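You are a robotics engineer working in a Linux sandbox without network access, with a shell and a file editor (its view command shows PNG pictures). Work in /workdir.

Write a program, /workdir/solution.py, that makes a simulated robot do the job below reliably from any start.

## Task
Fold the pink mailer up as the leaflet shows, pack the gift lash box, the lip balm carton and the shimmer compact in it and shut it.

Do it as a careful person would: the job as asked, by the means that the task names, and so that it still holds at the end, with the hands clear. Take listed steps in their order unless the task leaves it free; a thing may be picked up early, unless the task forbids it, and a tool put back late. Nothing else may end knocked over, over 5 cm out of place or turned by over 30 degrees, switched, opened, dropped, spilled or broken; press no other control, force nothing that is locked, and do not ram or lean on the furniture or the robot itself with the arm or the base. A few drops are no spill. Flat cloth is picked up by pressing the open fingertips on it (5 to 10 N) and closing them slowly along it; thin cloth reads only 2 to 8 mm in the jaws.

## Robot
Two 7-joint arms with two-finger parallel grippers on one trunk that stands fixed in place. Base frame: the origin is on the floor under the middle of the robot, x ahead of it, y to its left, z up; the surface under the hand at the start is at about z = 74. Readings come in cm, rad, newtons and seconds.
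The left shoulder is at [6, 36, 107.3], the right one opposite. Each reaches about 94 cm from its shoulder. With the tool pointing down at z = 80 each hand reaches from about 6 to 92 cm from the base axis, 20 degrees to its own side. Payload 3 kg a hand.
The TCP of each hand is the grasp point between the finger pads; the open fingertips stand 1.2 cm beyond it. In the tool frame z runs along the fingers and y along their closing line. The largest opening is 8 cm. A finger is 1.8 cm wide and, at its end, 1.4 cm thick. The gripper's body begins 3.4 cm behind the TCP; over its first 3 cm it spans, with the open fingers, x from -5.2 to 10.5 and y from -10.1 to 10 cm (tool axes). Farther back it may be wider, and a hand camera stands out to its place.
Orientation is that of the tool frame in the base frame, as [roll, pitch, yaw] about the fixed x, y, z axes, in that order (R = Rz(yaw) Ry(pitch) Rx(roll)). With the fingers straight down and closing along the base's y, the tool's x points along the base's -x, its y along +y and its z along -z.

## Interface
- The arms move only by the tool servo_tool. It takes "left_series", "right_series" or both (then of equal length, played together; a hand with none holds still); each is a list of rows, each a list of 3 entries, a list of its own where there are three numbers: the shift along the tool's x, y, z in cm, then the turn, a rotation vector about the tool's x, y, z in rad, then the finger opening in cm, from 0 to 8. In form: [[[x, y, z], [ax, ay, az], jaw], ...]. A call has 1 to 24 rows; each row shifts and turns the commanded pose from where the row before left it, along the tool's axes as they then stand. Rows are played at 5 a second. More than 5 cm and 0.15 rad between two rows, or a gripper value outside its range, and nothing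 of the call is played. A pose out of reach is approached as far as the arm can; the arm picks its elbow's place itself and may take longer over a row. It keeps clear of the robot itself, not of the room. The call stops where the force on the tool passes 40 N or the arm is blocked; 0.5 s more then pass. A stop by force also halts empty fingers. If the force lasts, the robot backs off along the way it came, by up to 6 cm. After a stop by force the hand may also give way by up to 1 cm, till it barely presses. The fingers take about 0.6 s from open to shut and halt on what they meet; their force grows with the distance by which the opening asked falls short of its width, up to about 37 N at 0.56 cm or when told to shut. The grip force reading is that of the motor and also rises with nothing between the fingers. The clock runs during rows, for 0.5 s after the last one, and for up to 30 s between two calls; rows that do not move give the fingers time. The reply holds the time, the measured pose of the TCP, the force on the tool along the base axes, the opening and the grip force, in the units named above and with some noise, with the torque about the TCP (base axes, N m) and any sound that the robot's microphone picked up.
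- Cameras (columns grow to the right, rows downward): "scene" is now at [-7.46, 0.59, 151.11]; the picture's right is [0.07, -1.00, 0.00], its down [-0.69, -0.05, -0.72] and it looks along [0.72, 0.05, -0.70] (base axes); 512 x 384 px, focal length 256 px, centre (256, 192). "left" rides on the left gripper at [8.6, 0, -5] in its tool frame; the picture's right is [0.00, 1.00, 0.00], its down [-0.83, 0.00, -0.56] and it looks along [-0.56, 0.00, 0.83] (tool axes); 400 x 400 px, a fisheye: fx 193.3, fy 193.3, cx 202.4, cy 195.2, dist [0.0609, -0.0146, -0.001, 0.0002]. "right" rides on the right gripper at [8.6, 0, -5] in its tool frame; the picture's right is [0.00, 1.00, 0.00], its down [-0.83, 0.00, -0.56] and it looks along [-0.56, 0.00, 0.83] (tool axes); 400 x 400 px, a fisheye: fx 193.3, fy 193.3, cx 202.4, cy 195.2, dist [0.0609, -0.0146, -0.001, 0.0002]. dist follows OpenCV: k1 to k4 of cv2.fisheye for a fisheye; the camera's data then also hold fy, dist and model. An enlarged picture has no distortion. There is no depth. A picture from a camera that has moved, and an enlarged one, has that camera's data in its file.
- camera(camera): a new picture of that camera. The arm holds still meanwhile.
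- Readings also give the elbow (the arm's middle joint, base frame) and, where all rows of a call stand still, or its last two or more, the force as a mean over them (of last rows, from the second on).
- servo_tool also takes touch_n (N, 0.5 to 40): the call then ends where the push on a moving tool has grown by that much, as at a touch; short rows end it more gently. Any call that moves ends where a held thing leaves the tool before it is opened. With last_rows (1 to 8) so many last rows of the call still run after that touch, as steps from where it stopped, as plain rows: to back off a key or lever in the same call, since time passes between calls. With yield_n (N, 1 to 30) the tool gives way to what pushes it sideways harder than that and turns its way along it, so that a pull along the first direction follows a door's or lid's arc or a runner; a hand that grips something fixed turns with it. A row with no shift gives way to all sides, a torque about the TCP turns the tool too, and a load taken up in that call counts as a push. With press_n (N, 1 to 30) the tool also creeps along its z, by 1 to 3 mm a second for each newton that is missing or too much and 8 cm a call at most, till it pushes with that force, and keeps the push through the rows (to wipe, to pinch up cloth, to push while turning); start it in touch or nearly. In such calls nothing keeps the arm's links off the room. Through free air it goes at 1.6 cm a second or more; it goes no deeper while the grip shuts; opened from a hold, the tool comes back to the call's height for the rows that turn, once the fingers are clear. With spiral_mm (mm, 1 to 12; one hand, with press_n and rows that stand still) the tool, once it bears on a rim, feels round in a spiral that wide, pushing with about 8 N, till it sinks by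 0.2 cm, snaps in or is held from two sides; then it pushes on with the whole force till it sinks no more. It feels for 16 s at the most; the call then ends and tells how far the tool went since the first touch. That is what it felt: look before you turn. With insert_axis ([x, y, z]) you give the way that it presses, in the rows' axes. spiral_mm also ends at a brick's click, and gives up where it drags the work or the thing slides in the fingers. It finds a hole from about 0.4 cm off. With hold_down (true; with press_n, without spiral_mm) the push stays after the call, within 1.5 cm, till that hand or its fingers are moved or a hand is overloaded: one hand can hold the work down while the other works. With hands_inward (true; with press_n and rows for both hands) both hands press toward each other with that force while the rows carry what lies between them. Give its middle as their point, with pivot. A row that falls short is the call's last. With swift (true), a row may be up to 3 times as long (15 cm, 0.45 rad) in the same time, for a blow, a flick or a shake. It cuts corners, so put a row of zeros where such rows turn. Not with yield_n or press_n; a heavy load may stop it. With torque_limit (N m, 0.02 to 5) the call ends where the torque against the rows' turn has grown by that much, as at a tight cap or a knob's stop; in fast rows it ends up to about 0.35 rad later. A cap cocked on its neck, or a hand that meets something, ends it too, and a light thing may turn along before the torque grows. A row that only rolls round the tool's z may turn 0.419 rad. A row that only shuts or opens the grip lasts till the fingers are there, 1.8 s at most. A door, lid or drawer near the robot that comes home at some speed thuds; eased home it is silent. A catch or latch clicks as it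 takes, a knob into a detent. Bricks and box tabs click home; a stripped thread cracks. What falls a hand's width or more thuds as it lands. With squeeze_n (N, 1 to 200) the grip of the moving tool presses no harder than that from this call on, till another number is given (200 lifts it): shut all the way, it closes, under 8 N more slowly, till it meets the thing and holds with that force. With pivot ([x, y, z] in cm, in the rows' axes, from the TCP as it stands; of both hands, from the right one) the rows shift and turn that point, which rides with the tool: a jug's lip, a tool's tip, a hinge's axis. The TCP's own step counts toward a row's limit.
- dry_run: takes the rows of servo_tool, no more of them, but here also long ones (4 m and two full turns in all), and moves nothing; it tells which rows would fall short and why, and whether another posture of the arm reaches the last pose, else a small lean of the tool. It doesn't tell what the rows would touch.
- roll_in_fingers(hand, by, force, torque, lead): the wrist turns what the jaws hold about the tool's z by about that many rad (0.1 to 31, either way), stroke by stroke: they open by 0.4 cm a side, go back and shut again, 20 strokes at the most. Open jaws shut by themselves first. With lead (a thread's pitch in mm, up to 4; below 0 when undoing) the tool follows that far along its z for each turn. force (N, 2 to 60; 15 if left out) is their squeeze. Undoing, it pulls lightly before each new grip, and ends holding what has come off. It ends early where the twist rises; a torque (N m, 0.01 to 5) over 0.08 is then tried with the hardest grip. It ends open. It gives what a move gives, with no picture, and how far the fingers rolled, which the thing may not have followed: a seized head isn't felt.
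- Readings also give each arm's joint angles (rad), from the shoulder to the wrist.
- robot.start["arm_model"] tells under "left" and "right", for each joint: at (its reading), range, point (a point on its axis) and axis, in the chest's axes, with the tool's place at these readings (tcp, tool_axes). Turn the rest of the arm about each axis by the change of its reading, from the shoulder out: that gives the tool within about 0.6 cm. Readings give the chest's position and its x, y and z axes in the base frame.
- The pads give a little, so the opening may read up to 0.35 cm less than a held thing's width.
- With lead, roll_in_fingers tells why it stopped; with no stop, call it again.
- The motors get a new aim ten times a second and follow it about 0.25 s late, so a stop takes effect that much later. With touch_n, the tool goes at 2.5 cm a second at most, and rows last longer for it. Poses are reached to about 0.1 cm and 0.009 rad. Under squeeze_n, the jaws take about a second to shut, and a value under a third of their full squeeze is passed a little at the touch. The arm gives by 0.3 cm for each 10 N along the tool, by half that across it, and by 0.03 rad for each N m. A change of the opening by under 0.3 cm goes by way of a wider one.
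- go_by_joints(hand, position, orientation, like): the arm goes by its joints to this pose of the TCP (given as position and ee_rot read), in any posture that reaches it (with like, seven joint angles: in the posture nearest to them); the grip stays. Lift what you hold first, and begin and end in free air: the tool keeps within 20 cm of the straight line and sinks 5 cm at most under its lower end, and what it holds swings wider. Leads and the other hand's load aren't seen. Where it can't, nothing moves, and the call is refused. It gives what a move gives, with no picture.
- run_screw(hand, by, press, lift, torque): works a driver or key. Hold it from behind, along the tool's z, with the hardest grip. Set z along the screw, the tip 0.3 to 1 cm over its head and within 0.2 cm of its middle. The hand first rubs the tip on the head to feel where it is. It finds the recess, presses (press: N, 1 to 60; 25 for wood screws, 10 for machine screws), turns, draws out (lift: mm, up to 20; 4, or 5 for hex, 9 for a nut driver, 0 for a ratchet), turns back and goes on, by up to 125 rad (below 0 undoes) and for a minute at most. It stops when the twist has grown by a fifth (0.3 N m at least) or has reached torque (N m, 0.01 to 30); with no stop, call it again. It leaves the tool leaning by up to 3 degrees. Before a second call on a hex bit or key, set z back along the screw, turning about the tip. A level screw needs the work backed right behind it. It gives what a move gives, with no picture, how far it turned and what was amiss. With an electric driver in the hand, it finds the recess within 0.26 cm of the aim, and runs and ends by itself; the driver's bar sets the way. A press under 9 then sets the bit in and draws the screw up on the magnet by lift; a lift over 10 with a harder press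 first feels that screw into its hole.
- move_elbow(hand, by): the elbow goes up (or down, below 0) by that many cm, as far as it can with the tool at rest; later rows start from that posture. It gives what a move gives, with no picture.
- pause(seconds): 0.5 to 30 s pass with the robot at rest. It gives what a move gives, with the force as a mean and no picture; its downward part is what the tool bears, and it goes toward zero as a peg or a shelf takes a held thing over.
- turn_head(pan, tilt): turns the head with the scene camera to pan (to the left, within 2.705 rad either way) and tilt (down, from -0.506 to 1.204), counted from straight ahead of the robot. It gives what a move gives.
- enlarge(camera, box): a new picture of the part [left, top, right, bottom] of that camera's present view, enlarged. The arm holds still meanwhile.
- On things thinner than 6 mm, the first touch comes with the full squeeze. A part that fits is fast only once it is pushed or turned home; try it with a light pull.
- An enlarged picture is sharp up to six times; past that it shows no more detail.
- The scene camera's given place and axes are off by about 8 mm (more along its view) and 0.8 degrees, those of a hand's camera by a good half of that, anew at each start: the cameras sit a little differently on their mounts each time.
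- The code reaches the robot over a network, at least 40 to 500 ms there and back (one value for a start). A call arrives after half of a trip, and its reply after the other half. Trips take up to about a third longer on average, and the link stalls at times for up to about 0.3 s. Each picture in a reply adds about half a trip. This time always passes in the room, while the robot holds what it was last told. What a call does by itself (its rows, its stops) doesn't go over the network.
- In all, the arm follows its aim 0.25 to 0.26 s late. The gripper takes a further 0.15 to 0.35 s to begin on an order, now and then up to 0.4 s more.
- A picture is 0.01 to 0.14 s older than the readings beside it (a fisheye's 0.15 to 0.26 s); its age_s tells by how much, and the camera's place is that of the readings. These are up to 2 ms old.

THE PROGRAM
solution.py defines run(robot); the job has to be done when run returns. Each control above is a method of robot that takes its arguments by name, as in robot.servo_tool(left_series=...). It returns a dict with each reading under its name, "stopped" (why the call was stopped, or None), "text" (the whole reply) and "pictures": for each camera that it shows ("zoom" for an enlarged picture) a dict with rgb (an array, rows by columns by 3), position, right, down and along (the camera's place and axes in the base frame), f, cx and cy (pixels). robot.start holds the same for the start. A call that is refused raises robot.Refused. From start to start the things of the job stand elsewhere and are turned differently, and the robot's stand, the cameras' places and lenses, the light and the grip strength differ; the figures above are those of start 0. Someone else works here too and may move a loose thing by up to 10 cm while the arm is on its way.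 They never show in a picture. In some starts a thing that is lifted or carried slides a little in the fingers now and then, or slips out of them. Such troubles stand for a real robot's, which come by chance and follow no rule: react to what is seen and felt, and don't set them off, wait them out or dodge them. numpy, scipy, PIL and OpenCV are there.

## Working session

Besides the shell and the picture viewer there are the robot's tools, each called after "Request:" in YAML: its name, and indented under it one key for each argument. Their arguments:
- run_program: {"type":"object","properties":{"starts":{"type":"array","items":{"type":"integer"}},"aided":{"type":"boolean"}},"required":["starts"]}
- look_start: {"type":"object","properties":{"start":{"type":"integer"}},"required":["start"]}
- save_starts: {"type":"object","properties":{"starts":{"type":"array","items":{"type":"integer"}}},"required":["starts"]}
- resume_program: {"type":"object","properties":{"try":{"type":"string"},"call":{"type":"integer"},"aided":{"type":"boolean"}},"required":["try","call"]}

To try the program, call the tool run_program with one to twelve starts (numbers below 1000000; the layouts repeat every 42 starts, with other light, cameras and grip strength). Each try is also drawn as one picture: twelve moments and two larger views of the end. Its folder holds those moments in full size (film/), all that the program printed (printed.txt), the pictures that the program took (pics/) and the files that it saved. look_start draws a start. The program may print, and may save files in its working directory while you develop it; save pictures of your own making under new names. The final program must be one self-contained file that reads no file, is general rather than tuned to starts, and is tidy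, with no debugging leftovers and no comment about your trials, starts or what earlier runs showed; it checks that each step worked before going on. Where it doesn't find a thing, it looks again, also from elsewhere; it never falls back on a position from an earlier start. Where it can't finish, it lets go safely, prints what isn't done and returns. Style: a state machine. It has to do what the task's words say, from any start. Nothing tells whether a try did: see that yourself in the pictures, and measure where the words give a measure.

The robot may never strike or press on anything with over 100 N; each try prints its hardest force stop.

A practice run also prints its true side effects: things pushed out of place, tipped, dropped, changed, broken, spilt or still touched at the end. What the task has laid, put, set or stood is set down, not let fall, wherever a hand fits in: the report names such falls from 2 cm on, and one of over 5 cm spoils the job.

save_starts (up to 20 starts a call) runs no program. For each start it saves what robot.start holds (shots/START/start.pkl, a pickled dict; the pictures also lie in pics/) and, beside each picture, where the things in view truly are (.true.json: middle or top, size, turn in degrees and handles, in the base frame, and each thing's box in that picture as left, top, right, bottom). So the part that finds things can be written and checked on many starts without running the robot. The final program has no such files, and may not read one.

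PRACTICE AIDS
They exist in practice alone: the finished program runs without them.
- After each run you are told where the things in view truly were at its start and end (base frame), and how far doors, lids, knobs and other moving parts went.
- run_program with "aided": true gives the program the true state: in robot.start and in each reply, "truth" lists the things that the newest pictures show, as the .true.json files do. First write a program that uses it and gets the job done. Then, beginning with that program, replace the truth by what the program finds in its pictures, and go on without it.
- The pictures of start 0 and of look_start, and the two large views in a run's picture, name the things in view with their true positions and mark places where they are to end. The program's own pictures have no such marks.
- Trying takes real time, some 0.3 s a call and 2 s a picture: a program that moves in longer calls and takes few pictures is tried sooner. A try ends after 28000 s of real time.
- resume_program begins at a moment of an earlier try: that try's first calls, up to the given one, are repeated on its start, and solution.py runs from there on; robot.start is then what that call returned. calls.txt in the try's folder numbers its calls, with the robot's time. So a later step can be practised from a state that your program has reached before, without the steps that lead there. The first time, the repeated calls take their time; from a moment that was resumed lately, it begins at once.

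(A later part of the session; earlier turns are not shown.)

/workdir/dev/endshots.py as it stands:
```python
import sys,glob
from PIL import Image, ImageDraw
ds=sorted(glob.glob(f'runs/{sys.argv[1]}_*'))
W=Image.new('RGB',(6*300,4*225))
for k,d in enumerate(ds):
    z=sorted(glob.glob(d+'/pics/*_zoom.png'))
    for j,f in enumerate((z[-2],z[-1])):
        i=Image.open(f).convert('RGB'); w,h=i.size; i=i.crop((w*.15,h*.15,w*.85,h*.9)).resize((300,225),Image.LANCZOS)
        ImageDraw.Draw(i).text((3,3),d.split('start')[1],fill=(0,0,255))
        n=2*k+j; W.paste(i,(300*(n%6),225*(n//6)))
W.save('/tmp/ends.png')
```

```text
truly, at the end (base frame, cm): pink mailer middle [51.2, 15.8, 74.1], turned -89.0 degrees; pink mailer left wall top middle [51.0, 25.8, 80.5], turned to 87.9 degrees (shut 90.0, open 0.0); pink mailer left outer wall middle [51.0, 26.1, 77.3], turned to 89.6 degrees (shut 90.0, open 0.0); pink mailer left inner wall middle [51.0, 25.4, 77.4], turned to 91.5 degrees (shut 90.0, open 0.0); pink mailer lid middle [51.2, 15.8, 80.2], turned to 90.9 degrees (shut 90.0, open 0.0); pink mailer front wall middle [44.7, 15.7, 77.3], turned to 88.6 degrees (shut 90.0, open 0.0); pink mailer tuck flap middle [45.0, 15.7, 77.2], turned to 88.7 degrees (shut 90.0, open 0.0)
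truly, parts that move: pink mailer left front ear turns from 90 (shut) to 0 (open) degrees: -0 at the start, -0 to 159 on the way, 89.6 at the end; pink mailer left outer wall turns from 90 (shut) to 0 (open) degrees: 0 at the start, -0.1 to 90.4 on the way, 89.6 at the end; pink mailer left wall top turns from 90 (shut) to 0 (open) degrees: 0 at the start, 0 to 96.8 on the way, 87.9 at the end; pink mailer left inner wall turns from 90 (shut) to 0 (open) degrees: 0 at the start, 0 to 110 on the way, 91.5 at the end; pink mailer front wall turns from 90 (shut) to 0 (open) degrees: 0 at the start, 0 to 98.7 on the way, 88.6 at the end; pink mailer left back ear turns from 90 (shut) to 0 (open) degrees: 0 at the start, -46.1 to 148.1 on the way, 89.6 at the end; pink mailer back wall turns from 90 (shut) to 0 (open) degrees: -0 at the start, -0 to 152.7 on the way, 91.2 at the end; pink mailer right front ear turns from 90 (shut) to 0 (open) degrees: -0 at the start, -0 to 156.5 on the way, 89.6 at the end
The mailer is packed and shut.

start 511: the program ran to its end; ended at 816 s after 436 calls; force stops 0; side effects: none; picture: runs/079_start511/film.png
truly, at the start (base frame, cm): pink mailer middle [51.7, 6.2, 74.1], turned -105.0 degrees; gift lash box middle [49.8, -43.5, 75.4], turned -91.0 degrees; pink mailer inside top [52.0, 6.1, 74.3], turned -105.0 degrees; lip balm carton middle [50.1, -34.7, 75.4], turned -91.0 degrees; shimmer compact middle [50.3, -25.9, 75.4], turned 179.0 degrees; pink mailer front wall middle [42.5, 8.7, 74.1], turned to 0.0 degrees (shut 90.0, open 0.0); pink mailer back wall middle [60.9, 3.7, 74.1], turned to -0.0 degrees (shut 90.0, open 0.0); pink mailer left front ear middle [46.0, 21.1, 74.1], turned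 to -0.0 degrees (shut 90.0, open 0.0); pink mailer left outer wall middle [55.2, 19.2, 74.1], turned to 0.0 degrees (shut 90.0, open 0.0); pink mailer right front ear middle [39.2, -3.7, 74.1], turned to -0.0 degrees (shut 90.0, open 0.0); pink mailer right outer wall middle [48.1, -6.8, 74.1], turned to 0.0 degrees (shut 90.0, open 0.0); pink mailer left wall top middle [56.2, 22.6, 74.1], turned to 0.0 degrees (shut 90.0, open 0.0); pink mailer right wall top middle [47.1, -10.2, 74.1], turned to 0.0 degrees (shut 90.0, open 0.0); pink mailer left back ear middle [64.2, 16.1, 74.1], turned to 0.0 degrees (shut 90.0, open 0.0); pink mailer right back ear middle [57.3, -8.7, 74.1], turned to 0.0 degrees (shut 90.0, open 0.0); pink mailer left inner wall middle [57.1, 25.9, 74.1], turned to 0.0 degrees (shut 90.0, open 0.0)
truly, at the end (base frame, cm): pink mailer middle [52.3, 14.9, 74.1], turned -91.0 degrees; gift board middle [50.1, -34.7, 74.3], turned 179.0 degrees; pink mailer left wall top middle [52.4, 24.9, 80.5], turned to 88.6 degrees (shut 90.0, open 0.0); pink mailer left outer wall middle [52.4, 25.2, 77.3], turned to 89.6 degrees (shut 90.0, open 0.0); pink mailer left inner wall middle [52.4, 24.5, 77.4], turned to 90.8 degrees (shut 90.0, open 0.0)
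truly, parts that move: pink mailer front wall turns from 90 (shut) to 0 (open) degrees: 0 at the start, 0 to 96.7 on the way, 87 at the end; pink mailer back wall turns from 90 (shut) to 0 (open) degrees: -0 at the start, -0 to 153.4 on the way, 89.7 at the end; pink mailer left front ear turns from 90 (shut) to 0 (open) degrees: -0 at the start, -0 to 155.7 on the way, 89.5 at the end; pink mailer left outer wall turns from 90 (shut) to 0 (open) degrees: 0 at the start, 0 to 90.4 on the way, 89.6 at the end; pink mailer right front ear turns from 90 (shut) to 0 (open) degrees: -0 at the start, -0 to 159 on the way, 89.5 at the end; pink mailer right outer wall turns from 90 (shut) to 0 (open) degrees: 0 at the start, -0.2 to 90.4 on the way, 89.6 at the end; pink mailer left wall top turns from 90 (shut) to 0 (open) degrees: 0 at the start, 0 to 97.6 on the way, 88.6 at the end; pink mailer right wall top turns from 90 (shut) to 0 (open) degrees: 0 at the start, -0.3 to 94.8 on the way, 93.3 at the end
The mailer is packed and shut.

start 512: the program ran to its end; ended at 836 s after 426 calls; force stops 0; side effects: none; picture: runs/079_start512/film.png
truly, at the start (base frame, cm): pink mailer middle [55.5, 12.6, 74.1], turned -14.0 degrees; gift lash box middle [58.2, -21.1, 75.4], turned 150.0 degrees; pink mailer inside top [55.6, 13.0, 74.3], turned -14.0 degrees; lip balm carton middle [65.9, -25.5, 75.4], turned 150.0 degrees; shimmer compact middle [73.5, -29.8, 75.4], turned 60.0 degrees; pink mailer back wall middle [57.8, 21.9, 74.1], turned to -0.0 degrees (shut 90.0, open 0.0); pink mailer right outer wall middle [68.6, 9.3, 74.1], turned to 0.0 degrees (shut 90.0, open 0.0); pink mailer right back ear middle [70.2, 18.6, 74.1],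 turned to 0.0 degrees (shut 90.0, open 0.0); pink mailer front wall middle [53.2, 3.3, 74.1], turned to 0.0 degrees (shut 90.0, open 0.0); pink mailer left outer wall middle [42.4, 15.8, 74.1], turned to 0.0 degrees (shut 90.0, open 0.0); pink mailer left back ear middle [45.3, 24.8, 74.1], turned to 0.0 degrees (shut 90.0, open 0.0); pink mailer lid middle [60.0, 31.0, 74.1], turned to 0.0 degrees (shut 90.0, open 0.0); pink mailer right wall top middle [71.9, 8.5, 74.1], turned to 0.0 degrees (shut 90.0, open 0.0); pink mailer right front ear middle [65.7, 0.3, 74.1], turned to -0.0 degrees (shut 90.0, open 0.0); pink mailer left wall top middle [39.0, 16.7, 74.1], turned to 0.0 degrees (shut 90.0, open 0.0); pink mailer right lid wing middle [71.3, 28.3, 74.1], turned to 0.0 degrees (shut 90.0, open 0.0)
truly, at the end (base frame, cm): pink mailer middle [53.2, 22.0, 74.1], turned -90.0 degrees; pink mailer left wall top middle [53.2, 32.0, 80.5], turned to 89.4 degrees (shut 90.0, open 0.0); pink mailer left outer wall middle [53.2, 32.3, 77.3], turned to 89.6 degrees (shut 90.0, open 0.0); pink mailer left inner wall middle [53.2, 31.6, 77.4], turned to 89.9 degrees (shut 90.0, open 0.0); pink mailer front wall middle [46.7, 22.0, 77.3], turned to 87.7 degrees (shut 90.0, open 0.0); pink mailer tuck flap middle [47.1, 22.0, 77.2], turned to 87.6 degrees (shut 90.0, open 0.0); pink mailer lid middle [53.3, 22.0, 80.2], turned to 91.8 degrees (shut 90.0, open 0.0); pink mailer back wall middle [59.6, 22.0, 77.3], turned to 90.3 degrees (shut 90.0, open 0.0)
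truly, parts that move: pink mailer back wall turns from 90 (shut) to 0 (open) degrees: -0 at the start, -0 to 151.9 on the way, 90.3 at the end; pink mailer right outer wall turns from 90 (shut) to 0 (open) degrees: 0 at the start, -0.8 to 90.4 on the way, 89.6 at the end; pink mailer right back ear turns from 90 (shut) to 0 (open) degrees: 0 at the start, -43.2 to 148.5 on the way, 89.6 at the end; pink mailer front wall turns from 90 (shut) to 0 (open) degrees: 0 at the start, 0 to 99.4 on the way, 87.7 at the end; pink mailer left outer wall turns from 90 (shut) to 0 (open) degrees: 0 at the start, -0.3 to 90.4 on the way, 89.6 at the end; pink mailer left back ear turns from 90 (shut) to 0 (open) degrees: 0 at the start, -43.2 to 148 on the way, 89.6 at the end; pink mailer lid turns from 90 (shut) to 0 (open) degrees: 0 at the start, -3.3 to 92.6 on the way, 91.8 at the end; pink mailer right wall top turns from 90 (shut) to 0 (open) degrees: 0 at the start, -0.1 to 88.5 on the way, 85.6 at the end
The mailer is packed and shut.

start 516: the program ran to its end; ended at 1185 s after 548 calls; force stops 0; side effects: none; picture: runs/079_start516/film.png
truly, at the start (base frame, cm): pink mailer middle [53.1, 27.4, 74.1], turned -149.0 degrees; gift lash box middle [60.8, -14.3, 75.4], turned 43.0 degrees; pink mailer inside top [53.3, 27.1, 74.3], turned -149.0 degrees; lip balm carton middle [54.3, -20.3, 75.4], turned 43.0 degrees; shimmer compact middle [47.9, -26.2, 75.4], turned -47.0 degrees; gift board middle [54.3, -20.3, 74.3], turned -47.0 degrees; pink mailer right front ear middle [37.2, 28.8, 74.1], turned to -0.0 degrees (shut 90.0, open 0.0); pink mailer right outer wall middle [41.5, 20.4, 74.1], turned to 0.0 degrees (shut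 90.0, open 0.0); pink mailer front wall middle [48.2, 35.6, 74.1], turned to 0.0 degrees (shut 90.0, open 0.0); pink mailer right wall top middle [38.6, 18.6, 74.1], turned to 0.0 degrees (shut 90.0, open 0.0); pink mailer right inner wall middle [35.6, 16.8, 74.1], turned to 0.0 degrees (shut 90.0, open 0.0); pink mailer right back ear middle [47.0, 12.7, 74.1], turned to 0.0 degrees (shut 90.0, open 0.0); pink mailer right lid wing middle [53.1, 5.1, 74.1], turned to 0.0 degrees (shut 90.0, open 0.0); pink mailer tuck flap middle [67.6, 3.5, 74.1], turned to -0.0 degrees (shut 90.0, open 0.0); pink mailer back wall middle [58.1, 19.2, 74.1], turned to -0.0 degrees (shut 90.0, open 0.0); pink mailer left front ear middle [59.2, 42.1, 74.1], turned to -0.0 degrees (shut 90.0, open 0.0)
truly, at the end (base frame, cm): pink mailer middle [52.2, 14.9, 74.1], turned -91.0 degrees; pink mailer left wall top middle [52.3, 24.9, 80.5], turned to 87.8 degrees (shut 90.0, open 0.0); pink mailer left front ear middle [48.6, 24.9, 77.4], turned to 89.5 degrees (shut 90.0, open 0.0); pink mailer left outer wall middle [52.3, 25.2, 77.3], turned to 89.6 degrees (shut 90.0, open 0.0); pink mailer left inner wall middle [52.3, 24.5, 77.4], turned to 91.5 degrees (shut 90.0, open 0.0); pink mailer front wall middle [45.6, 15.0, 77.3], turned to 86.3 degrees (shut 90.0, open 0.0); pink mailer lid middle [52.4, 14.9, 80.2], turned to 92.2 degrees (shut 90.0, open 0.0)
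truly, parts that move: pink mailer right front ear turns from 90 (shut) to 0 (open) degrees: -0 at the start, -0 to 156.6 on the way, 89.5 at the end; pink mailer right outer wall turns from 90 (shut) to 0 (open) degrees: 0 at the start, -0.2 to 90.4 on the way, 89.6 at the end; pink mailer front wall turns from 90 (shut) to 0 (open) degrees: 0 at the start, 0 to 99.1 on the way, 86.3 at the end; pink mailer right wall top turns from 90 (shut) to 0 (open) degrees: 0 at the start, -0.3 to 88.2 on the way, 85.2 at the end; pink mailer right inner wall turns from 90 (shut) to 0 (open) degrees: 0 at the start, 0 to 117.9 on the way, 94.1 at the end; pink mailer right back ear turns from 90 (shut) to 0 (open) degrees: 0 at the start, -42.9 to 148.3 on the way, 89.6 at the end; pink mailer right lid wing turns from 90 (shut) to 0 (open) degrees: 0 at the start, 0 to 172 on the way, 95.8 at the end; pink mailer tuck flap turns from 90 (shut) to 0 (open) degrees: -0 at the start, -0 to 114.5 on the way, 87.2 at the end
Could not pack the shimmer compact: the shimmer compact is not in the fingers.
Could not pack the shimmer compact: the shimmer compact is not in the fingers.
The mailer is packed and shut.

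start 518: the program ran to its end; ended at 842 s after 429 calls; force stops 0; side effects: none; picture: runs/079_start518/film.png
truly, at the start (base frame, cm): pink mailer middle [56.1, 9.9, 74.1], turned -59.0 degrees; gift lash box middle [60.4, -27.4, 75.4], turned 75.0 degrees; pink mailer inside top [56.5, 10.1, 74.3], turned -59.0 degrees; lip balm carton middle [58.2, -35.9, 75.4], turned 75.0 degrees; shimmer compact middle [55.9, -44.4, 75.4], turned -15.0 degrees; gift board middle [58.2, -35.9, 74.3], turned -15.0 degrees; pink mailer back wall middle [64.3, 14.8, 74.1], turned to -0.0 degrees (shut 90.0, open 0.0); pink mailer lid middle [72.4, 19.7, 74.1], turned to -0.0 degrees (shut 90.0, open 0.0); pink mailer left back ear middle [57.6, 25.8, 74.1], turned to 0.0 degrees (shut 90.0, open 0.0); pink mailer right back ear middle [70.8, 3.8, 74.1], turned to 0.0 degrees (shut 90.0, open 0.0); pink mailer left outer wall middle [49.2, 21.5, 74.1], turned to 0.0 degrees (shut 90.0, open 0.0); pink mailer left lid wing middle [66.5, 29.6, 74.1], turned to 0.0 degrees (shut 90.0, open 0.0); pink mailer right outer wall middle [63.1, -1.7, 74.1], turned to 0.0 degrees (shut 90.0, open 0.0); pink mailer right lid wing middle [78.4, 9.9, 74.1], turned to 0.0 degrees (shut 90.0, open 0.0); pink mailer front wall middle [48.0, 5.0, 74.1], turned to 0.0 degrees (shut 90.0, open 0.0); pink mailer left wall top middle [47.4, 24.5, 74.1], turned to 0.0 degrees (shut 90.0, open 0.0)
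truly, at the end (base frame, cm): pink mailer middle [52.0, 22.2, 74.1], turned -91.0 degrees; pink mailer left wall top middle [52.1, 32.2, 80.5], turned to 88.6 degrees (shut 90.0, open 0.0); pink mailer left front ear middle [48.2, 32.2, 77.4], turned to 89.5 degrees (shut 90.0, open 0.0); pink mailer left outer wall middle [52.1, 32.5, 77.3], turned to 89.6 degrees (shut 90.0, open 0.0); pink mailer left inner wall middle [52.1, 31.8, 77.4], turned to 90.7 degrees (shut 90.0, open 0.0); gift board middle [58.2, -35.9, 74.3], turned -15.0 degrees; pink mailer front wall middle [45.3, 22.2, 77.3], turned to 84.9 degrees (shut 90.0, open 0.0); pink mailer lid middle [52.0, 22.2, 80.2], turned to 90.9 degrees (shut 90.0, open 0.0); pink mailer tuck flap middle [45.8, 22.2, 77.2], turned to 88.6 degrees (shut 90.0, open 0.0); pink mailer back wall middle [58.3, 22.1, 77.3], turned to 91.2 degrees (shut 90.0, open 0.0)
truly, parts that move: pink mailer back wall turns from 90 (shut) to 0 (open) degrees: -0 at the start, -0 to 151.9 on the way, 91.2 at the end; pink mailer lid turns from 90 (shut) to 0 (open) degrees: -0 at the start, -2.5 to 90.9 on the way, 90.9 at the end; pink mailer left back ear turns from 90 (shut) to 0 (open) degrees: 0 at the start, -43.1 to 147.8 on the way, 89.6 at the end; pink mailer right back ear turns from 90 (shut) to 0 (open) degrees: 0 at the start, -43.1 to 148.2 on the way, 89.6 at the end; pink mailer left outer wall turns from 90 (shut) to 0 (open) degrees: 0 at the start, 0 to 90.4 on the way, 89.6 at the end; pink mailer left lid wing turns from 90 (shut) to 0 (open) degrees: 0 at the start, 0 to 172 on the way, 95.6 at the end; pink mailer right outer wall turns from 90 (shut) to 0 (open) degrees: 0 at the start, -0.7 to 90.4 on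 the way, 89.6 at the end; pink mailer right lid wing turns from 90 (shut) to 0 (open) degrees: 0 at the start, 0 to 172 on the way, 93.9 at the end
The mailer is packed and shut.

start 519: the program ran to its end; ended at 849 s after 478 calls; force stops 1, the hardest at 40 N; side effects: none; picture: runs/079_start519/film.png
truly, at the start (base frame, cm): pink mailer middle [51.5, 14.1, 74.1], turned -82.0 degrees; gift lash box middle [69.2, -13.7, 75.4], turned 98.0 degrees; pink mailer inside top [51.9, 14.1, 74.3], turned -82.0 degrees; lip balm carton middle [70.4, -22.4, 75.4], turned 98.0 degrees; shimmer compact middle [71.6, -31.1, 75.4], turned 8.0 degrees; pink mailer lid middle [70.2, 16.8, 74.1], turned to 0.0 degrees (shut 90.0, open 0.0); pink mailer back wall middle [61.0, 15.5, 74.1], turned to -0.0 degrees (shut 90.0, open 0.0); pink mailer left lid wing middle [68.7, 28.3, 74.1], turned to 0.0 degrees (shut 90.0, open 0.0); pink mailer left back ear middle [59.0, 28.2, 74.1], turned to 0.0 degrees (shut 90.0, open 0.0); pink mailer tuck flap middle [79.2, 18.1, 74.1], turned to -0.0 degrees (shut 90.0, open 0.0); pink mailer right lid wing middle [72.0, 5.4, 74.1], turned to 0.0 degrees (shut 90.0, open 0.0); pink mailer right back ear middle [62.7, 2.7, 74.1], turned to 0.0 degrees (shut 90.0, open 0.0); pink mailer left outer wall middle [49.5, 27.4, 74.1], turned to 0.0 degrees (shut 90.0, open 0.0); pink mailer left wall top middle [49.0, 30.9, 74.1], turned to 0.0 degrees (shut 90.0, open 0.0); pink mailer right outer wall middle [53.4, 0.7, 74.1], turned to 0.0 degrees (shut 90.0, open 0.0); pink mailer right inner wall middle [54.4, -6.1, 74.1], turned to 0.0 degrees (shut 90.0, open 0.0)
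truly, at the end (base frame, cm): pink mailer middle [53.2, 21.7, 74.1], turned -90.0 degrees; pink mailer left wall top middle [53.1, 31.7, 80.5], turned to 89.4 degrees (shut 90.0, open 0.0); pink mailer left outer wall middle [53.1, 32.1, 77.3], turned to 89.6 degrees (shut 90.0, open 0.0); pink mailer left inner wall middle [53.1, 31.4, 77.4], turned to 89.9 degrees (shut 90.0, open 0.0); pink mailer front wall middle [46.7, 21.7, 77.3], turned to 89.2 degrees (shut 90.0, open 0.0); pink mailer lid middle [53.2, 21.7, 80.2], turned to 90.9 degrees (shut 90.0, open 0.0); pink mailer tuck flap middle [47.0, 21.7, 77.2], turned to 88.7 degrees (shut 90.0, open 0.0); pink mailer back wall middle [59.5, 21.8, 77.3], turned to 91.2 degrees (shut 90.0, open 0.0)
truly, parts that move: pink mailer lid turns from 90 (shut) to 0 (open) degrees: 0 at the start, -3.3 to 91 on the way, 90.9 at the end; pink mailer back wall turns from 90 (shut) to 0 (open) degrees: -0 at the start, -0 to 150.8 on the way, 91.2 at the end; pink mailer left lid wing turns from 90 (shut) to 0 (open) degrees: 0 at the start, 0 to 172 on the way, 94.3 at the end; pink mailer left back ear turns from 90 (shut) to 0 (open) degrees: 0 at the start, -38.7 to 146.9 on the way, 89.6 at the end; pink mailer tuck flap turns from 90 (shut) to 0 (open) degrees: -0 at the start, -0 to 118.3 on the way, 88.7 at the end; pink mailer right lid wing turns from 90 (shut) to 0 (open) degrees: 0 at the start, 0 to 172 on the way, 94.9 at the end; pink mailer right back ear turns from 90 (shut) to 0 (open) degrees: 0 at the start, -38.7 to 148.1 on the way, 89.6 at the end; pink mailer left outer wall turns from 90 (shut) to 0 (open) degrees: 0 at the start, 0 to 90.4 on the way, 89.6 at the end
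Could not fold up the front wall: stopped in row 7 (left hand): the force on the tool passed its limit at 40 N (the readings are from after the stop); the commanded pose is now the measured one.
The mailer is packed and shut.

start 522: the program ran to its end; ended at 788 s after 415 calls; force stops 0; side effects: none; picture: runs/079_start522/film.png
truly, at the start (base frame, cm): pink mailer middle [49.2, 9.3, 74.1], turned -86.0 degrees; gift lash box middle [71.4, -10.6, 75.4], turned 91.0 degrees; pink mailer inside top [49.6, 9.4, 74.3], turned -86.0 degrees; lip balm carton middle [71.6, -19.4, 75.4], turned 91.0 degrees; shimmer compact middle [71.8, -28.2, 75.4], turned 1.0 degrees; pink mailer back wall middle [58.7, 10.0, 74.1], turned to -0.0 degrees (shut 90.0, open 0.0); pink mailer left back ear middle [57.7, 22.8, 74.1], turned to 0.0 degrees (shut 90.0, open 0.0); pink mailer left outer wall middle [48.2, 22.8, 74.1], turned to 0.0 degrees (shut 90.0, open 0.0); pink mailer lid middle [68.1, 10.7, 74.1], turned to -0.0 degrees (shut 90.0, open 0.0); pink mailer left wall top middle [48.0, 26.3, 74.1], turned to 0.0 degrees (shut 90.0, open 0.0); pink mailer front wall middle [39.7, 8.6, 74.1], turned to 0.0 degrees (shut 90.0, open 0.0); pink mailer left lid wing middle [67.4, 22.2, 74.1], turned to 0.0 degrees (shut 90.0, open 0.0); pink mailer right back ear middle [59.5, -2.8, 74.1], turned to 0.0 degrees (shut 90.0, open 0.0); pink mailer right outer wall middle [50.2, -4.1, 74.1], turned to 0.0 degrees (shut 90.0, open 0.0); pink mailer left front ear middle [38.9, 21.5, 74.1], turned to -0.0 degrees (shut 90.0, open 0.0); pink mailer left inner wall middle [47.7, 29.7, 74.1], turned to 0.0 degrees (shut 90.0, open 0.0)
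truly, at the end (base frame, cm): pink mailer left wall top middle [52.3, 32.2, 80.5], turned to 88.7 degrees (shut 90.0, open 0.0); pink mailer left outer wall middle [52.3, 32.5, 77.3], turned to 89.6 degrees (shut 90.0, open 0.0); pink mailer left inner wall middle [52.3, 31.8, 77.4], turned to 90.6 degrees (shut 90.0, open 0.0); pink mailer front wall middle [45.8, 22.1, 77.3], turned to 86.3 degrees (shut 90.0, open 0.0); pink mailer lid middle [52.4, 22.2, 80.2], turned to 90.9 degrees (shut 90.0, open 0.0); pink mailer tuck flap middle [46.3, 22.1, 77.2], turned to 88.6 degrees (shut 90.0, open 0.0); pink mailer back wall middle [58.7, 22.2, 77.3], turned to 91.2 degrees (shut 90.0, open 0.0)
truly, parts that move: pink mailer back wall turns from 90 (shut) to 0 (open) degrees: -0 at the start, -0 to 152.8 on the way, 91.2 at the end; pink mailer left back ear turns from 90 (shut) to 0 (open) degrees: 0 at the start, -46.4 to 145.8 on the way, 89.6 at the end; pink mailer left outer wall turns from 90 (shut) to 0 (open) degrees: 0 at the start, -0.1 to 90.4 on the way, 89.6 at the end; pink mailer lid turns from 90 (shut) to 0 (open) degrees: -0 at the start, -2.8 to 90.9 on the way, 90.9 at the end; pink mailer left wall top turns from 90 (shut) to 0 (open) degrees: 0 at the start, 0 to 97.4 on the way, 88.7 at the end; pink mailer front wall turns from 90 (shut) to 0 (open) degrees: 0 at the start, 0 to 97.2 on the way, 86.3 at the end; pink mailer left lid wing turns from 90 (shut) to 0 (open) degrees: 0 at the start, 0 to 172 on the way, 95.3 at the end; pink mailer right back ear turns from 90 (shut) to 0 (open) degrees: 0 at the start, -46.4 to 147.4 on the way, 89.6 at the end
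The mailer is packed and shut.

start 524: the program ran to its end; ended at 535 s after 269 calls; force stops 2, the hardest at 53 N; side effects: none; picture: runs/079_start524/film.png
truly, at the start (base frame, cm): pink mailer middle [59.4, 1.2, 74.1], turned -4.0 degrees; gift lash box middle [47.2, -21.4, 75.4], turned 91.0 degrees; pink mailer inside top [59.4, 1.6, 74.3], turned -4.0 degrees; lip balm carton middle [47.3, -30.2, 75.4], turned 91.0 degrees; shimmer compact middle [47.5, -39.0, 75.4], turned 1.0 degrees; pink mailer left outer wall middle [45.9, 2.1, 74.1], turned to 0.0 degrees (shut 90.0, open 0.0); pink mailer left wall top middle [42.4, 2.4, 74.1], turned to 0.0 degrees (shut 90.0, open 0.0); pink mailer left back ear middle [47.2, 11.5, 74.1], turned to 0.0 degrees (shut 90.0, open 0.0); pink mailer left inner wall middle [39.0, 2.6, 74.1], turned to 0.0 degrees (shut 90.0, open 0.0); pink mailer left front ear middle [45.8, -7.3, 74.1], turned to -0.0 degrees (shut 90.0, open 0.0); pink mailer back wall middle [60.0, 10.7, 74.1], turned to -0.0 degrees (shut 90.0, open 0.0); pink mailer left lid wing middle [49.2, 21.0, 74.1], turned to 0.0 degrees (shut 90.0, open 0.0); pink mailer front wall middle [58.7, -8.3, 74.1], turned to 0.0 degrees (shut 90.0, open 0.0); gift board middle [47.3, -30.2, 74.3], turned 1.0 degrees; pink mailer lid middle [60.7, 20.1, 74.1], turned to 0.0 degrees (shut 90.0, open 0.0); pink mailer right outer wall middle [72.8, 0.2, 74.1], turned to 0.0 degrees (shut 90.0, open 0.0)
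truly, at the end (base frame, cm): pink mailer middle [53.2, 21.8, 74.2], turned -92.0 degrees; gift lash box middle [47.2, -21.4, 75.4], turned 91.0 degrees; pink mailer inside top [53.6, 21.7, 74.3], turned -92.0 degrees; lip balm carton middle [47.3, -30.2, 75.4], turned 91.0 degrees; shimmer compact middle [47.5, -39.0, 75.4], turned 1.0 degrees; pink mailer left front ear middle [47.6, 32.0, 78.3], turned to 88.5 degrees (shut 90.0, open 0.0); pink mailer front wall middle [44.9, 22.0, 76.7], turned to 54.2 degrees (shut 90.0, open 0.0); pink mailer left lid wing middle [61.4, 33.1, 86.7], turned to 1.2 degrees (shut 90.0, open 0.0); pink mailer left back ear middle [57.4, 32.0, 77.5], turned to 82.4 degrees (shut 90.0, open 0.0); pink mailer left outer wall middle [53.6, 35.2, 74.2], turned to -0.0 degrees (shut 90.0, open 0.0); pink mailer left wall top middle [53.7, 38.7, 74.2], turned to 0.0 degrees (shut 90.0, open 0.0); pink mailer left inner wall middle [53.8, 42.2, 74.2], turned to -0.0 degrees (shut 90.0, open 0.0); pink mailer lid middle [61.0, 21.5, 86.6], turned to 0.2 degrees (shut 90.0, open 0.0); pink mailer tuck flap middle [62.1, 21.5, 95.6], turned to -0.0 degrees (shut 90.0, open 0.0); pink mailer back wall middle [59.9, 21.5, 77.3], turned to 83.2 degrees (shut 90.0, open 0.0); pink mailer right front ear middle [47.0, 11.7, 78.3], turned to 85.4 degrees (shut 90.0, open 0.0)
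truly, parts that move: pink mailer left outer wall turns from 90 (shut) to 0 (open) degrees: 0 at the start, 0 to 1 on the way, -0 at the end; pink mailer left wall top turns from 90 (shut) to 0 (open) degrees: 0 at the start, 0 to 0.1 on the way, 0 at the end; pink mailer left back ear turns from 90 (shut) to 0 (open) degrees: 0 at the start, -49.4 to 146.9 on the way, 82.4 at the end; pink mailer left inner wall turns from 90 (shut) to 0 (open) degrees: 0 at the start, 0 to 0 on the way, -0 at the end; pink mailer left front ear turns from 90 (shut) to 0 (open) degrees: -0 at the start, -0 to 157.9 on the way, 88.5 at the end; pink mailer back wall turns from 90 (shut) to 0 (open) degrees: -0 at the start, -0.1 to 153.6 on the way, 83.2 at the end; pink mailer left lid wing turns from 90 (shut) to 0 (open) degrees: 0 at the start, 0 to 12.5 on the way, 1.2 at the end; pink mailer front wall turns from 90 (shut) to 0 (open) degrees: 0 at the start, 0 to 99.3 on the way, 54.2 at the end
Could not roll in the right side: stopped in row 9 (right hand): the force on the tool passed its limit at 40 N (the readings are from after the stop); the commanded pose is now the measured one.
Could not roll in the right side: stopped in row 8 (right hand): the force on the tool passed its limit at 53 N (the readings are from after the stop); the commanded pose is now the measured one.
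Could not let go and look again: the left hand fell 28 cm short.
Could not let go and look again: the left hand fell 27 cm short.
Could not let go and look again: the left hand fell 25 cm short.
Could not take the hands away: the left hand fell 24 cm short.
Could not take the hands away: the left hand fell 23 cm short.
Not done: roll in the right side, roll in the left side, pack the gift lash box, pack the lip balm carton, pack the shimmer compact, fold the tuck flap, fold the right wing, fold the left wing, shut the lid.

start 528: the program ran to its end; ended at 850 s after 451 calls; force stops 0; side effects: none; picture: runs/079_start528/film.png
truly, at the start (base frame, cm): pink mailer middle [54.6, 9.6, 74.1], turned -54.0 degrees; gift lash box middle [46.5, -20.4, 75.4], turned 98.0 degrees; pink mailer inside top [54.9, 9.8, 74.3], turned -54.0 degrees; lip balm carton middle [47.7, -29.1, 75.4], turned 98.0 degrees; shimmer compact middle [48.9, -37.8, 75.4], turned 8.0 degrees; pink mailer front wall middle [46.8, 4.0, 74.1], turned to 0.0 degrees (shut 90.0, open 0.0); pink mailer left front ear middle [39.4, 14.5, 74.1], turned to -0.0 degrees (shut 90.0, open 0.0); pink mailer right front ear middle [54.4, -6.4, 74.1], turned to -0.0 degrees (shut 90.0, open 0.0); pink mailer left outer wall middle [46.7, 20.5, 74.1], turned to 0.0 degrees (shut 90.0, open 0.0); pink mailer right outer wall middle [62.4, -1.4, 74.1], turned to 0.0 degrees (shut 90.0, open 0.0); pink mailer back wall middle [62.4, 15.1, 74.1], turned to -0.0 degrees (shut 90.0, open 0.0); pink mailer left wall top middle [44.7, 23.4, 74.1], turned to 0.0 degrees (shut 90.0, open 0.0); pink mailer right wall top middle [64.4, -4.3, 74.1], turned to 0.0 degrees (shut 90.0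, open 0.0); pink mailer left back ear middle [54.8, 25.5, 74.1], turned to 0.0 degrees (shut 90.0, open 0.0); pink mailer left inner wall middle [42.7, 26.2, 74.1], turned to 0.0 degrees (shut 90.0, open 0.0); pink mailer right back ear middle [69.7, 4.6, 74.1], turned to 0.0 degrees (shut 90.0, open 0.0)
truly, at the end (base frame, cm): pink mailer middle [53.4, 22.1, 74.1], turned -90.0 degrees; pink mailer left wall top middle [53.3, 32.1, 80.5], turned to 88.8 degrees (shut 90.0, open 0.0); pink mailer left outer wall middle [53.3, 32.5, 77.3], turned to 89.6 degrees (shut 90.0, open 0.0); pink mailer left lid wing middle [53.3, 31.1, 77.9], turned to 95.1 degrees (shut 90.0, open 0.0); pink mailer left inner wall middle [53.3, 31.8, 77.4], turned to 90.5 degrees (shut 90.0, open 0.0); gift board middle [47.7, -29.1, 74.3], turned 8.0 degrees; pink mailer front wall middle [46.8, 22.1, 77.3], turned to 86.3 degrees (shut 90.0, open 0.0); pink mailer tuck flap middle [47.2, 22.1, 77.2], turned to 88.6 degrees (shut 90.0, open 0.0); pink mailer lid middle [53.4, 22.1, 80.2], turned to 90.9 degrees (shut 90.0, open 0.0); pink mailer back wall middle [59.7, 22.1, 77.3], turned to 91.2 degrees (shut 90.0, open 0.0)
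truly, parts that move: pink mailer front wall turns from 90 (shut) to 0 (open) degrees: 0 at the start, 0 to 98.3 on the way, 86.3 at the end; pink mailer left front ear turns from 90 (shut) to 0 (open) degrees: -0 at the start, -0 to 157.5 on the way, 89.5 at the end; pink mailer right front ear turns from 90 (shut) to 0 (open) degrees: -0 at the start, -0 to 157.4 on the way, 89.5 at the end; pink mailer left outer wall turns from 90 (shut) to 0 (open) degrees: 0 at the start, 0 to 90.4 on the way, 89.6 at the end; pink mailer right outer wall turns from 90 (shut) to 0 (open) degrees: 0 at the start, -0.3 to 90.4 on the way, 89.6 at the end; pink mailer back wall turns from 90 (shut) to 0 (open) degrees: -0 at the start, -0 to 151.8 on the way, 91.2 at the end; pink mailer left wall top turns from 90 (shut) to 0 (open) degrees: 0 at the start, 0 to 98.3 on the way, 88.8 at the end; pink mailer right wall top turns from 90 (shut) to 0 (open) degrees: 0 at the start, -0.2 to 88.2 on the way, 84.7 at the end
Could not pack the shimmer compact: the shimmer compact is not in the fingers.
The mailer is packed and shut.
```

```bash
cd /workdir; cmp solution.py dev/final_079.py && echo same; python3 dev/endshots.py 079; ls runs | tail -15; cat runs/079_start524/printed.txt | tail -40
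```

```text
same
078_start11
078_start22
078_start35
079_start503
079_start504
079_start506
079_start510
079_start511
079_start512
079_start516
079_start518
079_start519
079_start522
079_start524
079_start528
Could not roll in the right side: stopped in row 9 (right hand): the force on the tool passed its limit at 40 N (the readings are from after the stop); the commanded pose is now the measured one.
Could not roll in the right side: stopped in row 8 (right hand): the force on the tool passed its limit at 53 N (the readings are from after the stop); the commanded pose is now the measured one.
Could not let go and look again: the left hand fell 28 cm short.
Could not let go and look again: the left hand fell 27 cm short.
Could not let go and look again: the left hand fell 25 cm short.
Could not take the hands away: the left hand fell 24 cm short.
Could not take the hands away: the left hand fell 23 cm short.
Not done: roll in the right side, roll in the left side, pack the gift lash box, pack the lip balm carton, pack the shimmer compact, fold the tuck flap, fold the right wing, fold the left wing, shut the lid.
```

View /tmp/ends.png

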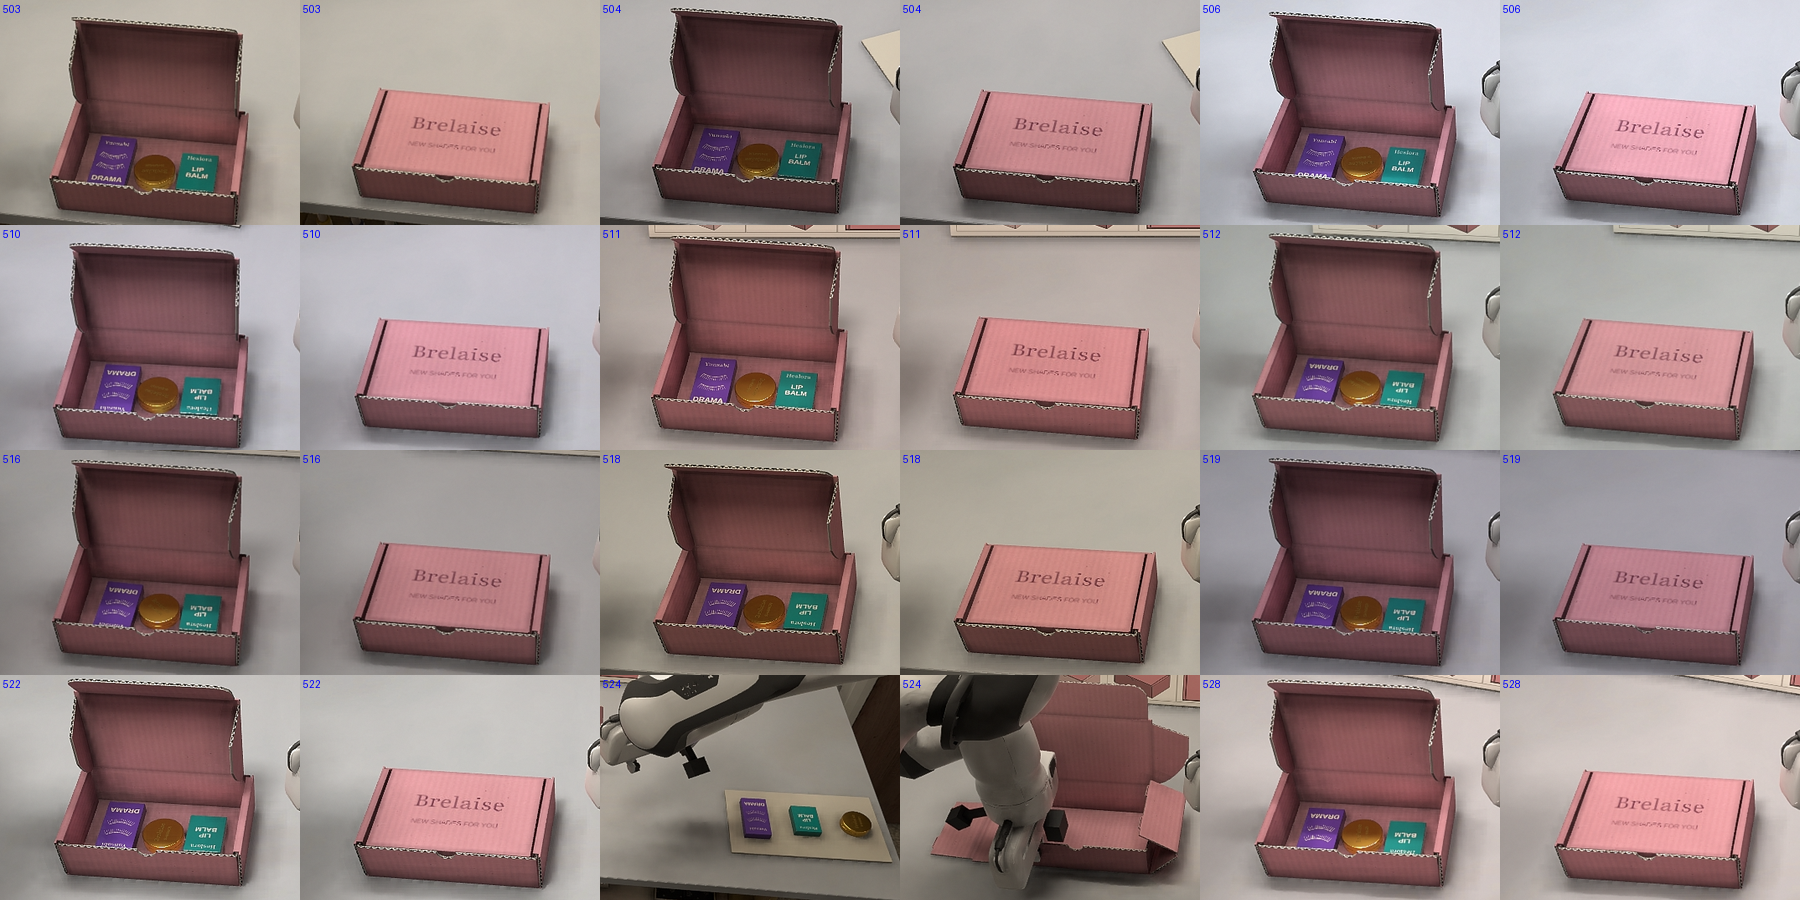

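View /workdir/runs/079_start524/film.png

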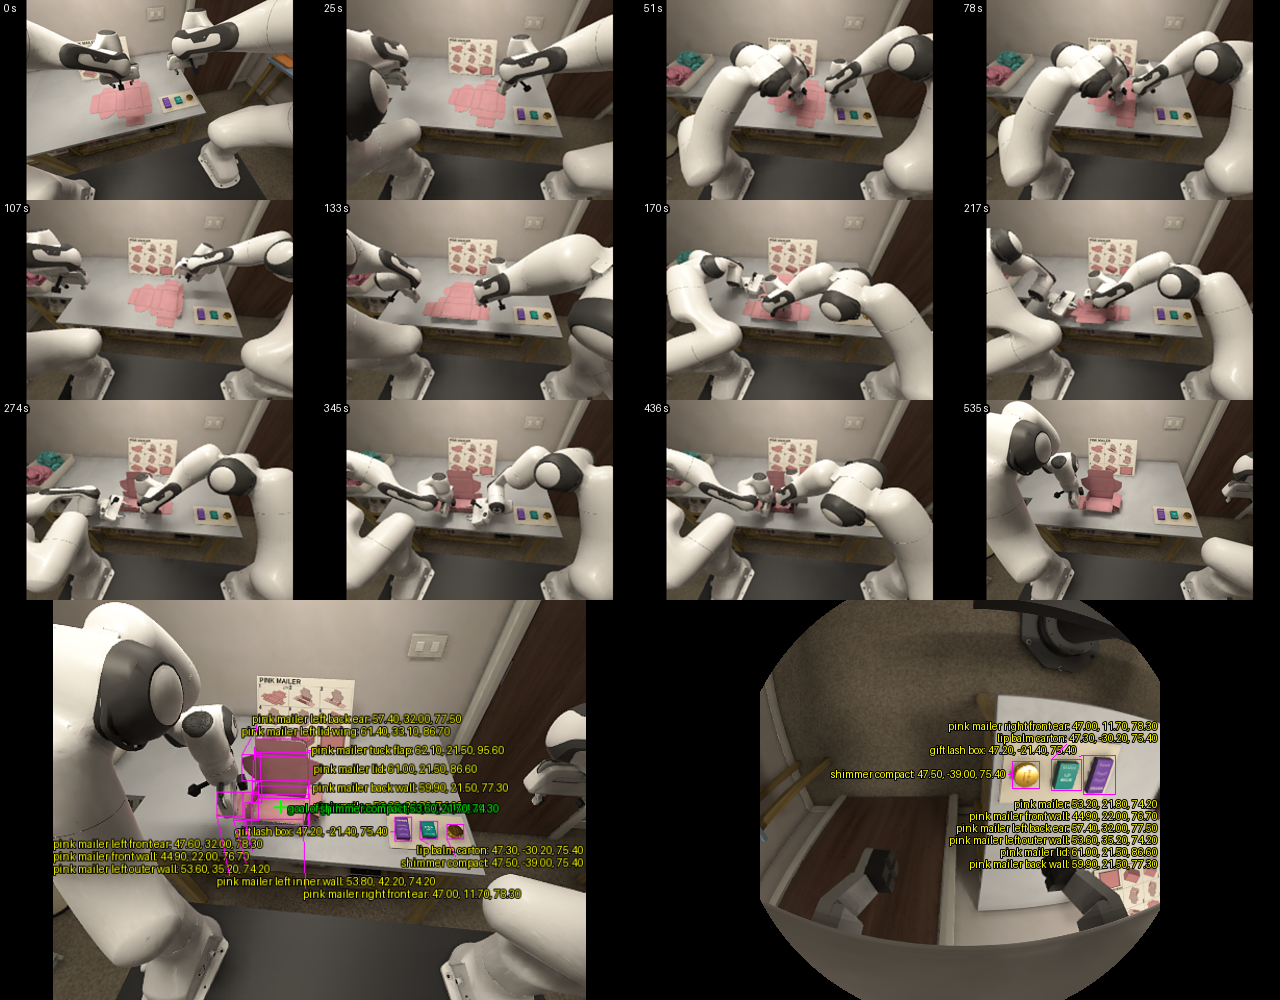

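```bash
cd /workdir; for d in runs/079_*; do echo "== $d"; cat $d/printed.txt | cut -c1-200; done; tail -30 runs/079_start524/calls.txt | cut -c1-250; grep -n -i -E "open\(|pickle|truth|debug|start [0-9]|trial" solution.py | head; wc -l solution.py
```

```text
== runs/079_start503
The mailer is packed and shut.
== runs/079_start504
The mailer is packed and shut.
== runs/079_start506
Could not pack the lip balm carton: the lip balm carton is not in the fingers.
The mailer is packed and shut.
== runs/079_start510
The mailer is packed and shut.
== runs/079_start511
The mailer is packed and shut.
== runs/079_start512
The mailer is packed and shut.
== runs/079_start516
Could not pack the shimmer compact: the shimmer compact is not in the fingers.
Could not pack the shimmer compact: the shimmer compact is not in the fingers.
The mailer is packed and shut.
== runs/079_start518
The mailer is packed and shut.
== runs/079_start519
Could not fold up the front wall: stopped in row 7 (left hand): the force on the tool passed its limit at 40 N (the readings are from after the stop); the commanded pose is now the measured one.
The mailer is packed and shut.
== runs/079_start522
The mailer is packed and shut.
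== runs/079_start524
Could not roll in the right side: stopped in row 9 (right hand): the force on the tool passed its limit at 40 N (the readings are from after the stop); the commanded pose is now the measured one.
Could not roll in the right side: stopped in row 8 (right hand): the force on the tool passed its limit at 53 N (the readings are from after the stop); the commanded pose is now the measured one.
Could not let go and look again: the left hand fell 28 cm short.
Could not let go and look again: the left hand fell 27 cm short.
Could not let go and look again: the left hand fell 25 cm short.
Could not take the hands away: the left hand fell 24 cm short.
Could not take the hands away: the left hand fell 23 cm short.
Not done: roll in the right side, roll in the left side, pack the gift lash box, pack the lip balm carton, pack the shimmer compact, fold the tuck flap, fold the right wing, fold the left wing, shut t
== runs/079_start528
Could not pack the shimmer compact: the shimmer compact is not in the fingers.
The mailer is packed and shut.
240 500.6 s go_by_joints
241 503.0 s servo_tool
242 504.3 s servo_tool
243 505.4 s servo_tool
244 507.1 s servo_tool
245 508.2 s servo_tool
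246 509.1 s servo_tool
247 510.8 s servo_tool
248 511.7 s servo_tool
249 512.8 s servo_tool
250 513.7 s servo_tool
251 514.8 s servo_tool
252 515.7 s servo_tool
253 517.4 s servo_tool
254 518.3 s servo_tool
255 519.4 s servo_tool
256 520.3 s servo_tool
257 521.4 s servo_tool
258 522.3 s servo_tool
259 524.0 s servo_tool
260 524.9 s servo_tool
261 526.0 s servo_tool
262 526.9 s servo_tool
263 528.0 s servo_tool
264 528.9 s servo_tool
265 530.6 s servo_tool
266 531.5 s servo_tool
267 532.6 s servo_tool
268 533.5 s servo_tool
269 534.7 s servo_tool
380:        def misses(trial):
381:            shape, errors = unpack(trial)
490:        trial = place_mailer(mailer, views[0], reach, yaw_reach) if reach else mailer
491:        trial = fit_mailer(trial, views, reaches=(1.5, 0.8, 0.5), panels=sure)
493:            trial = likeliest(trial, views, choices)
494:        trial = fit_mailer(trial, views, loose, cameras, reaches=(0.8, 0.5, 0.3, 0.25))
495:        best = max(best, (agreement(trial, views), trial), key=lambda pair: pair[0])
1863:    def reopen(self):
1877:            self.reopen()
1968 solution.py
```

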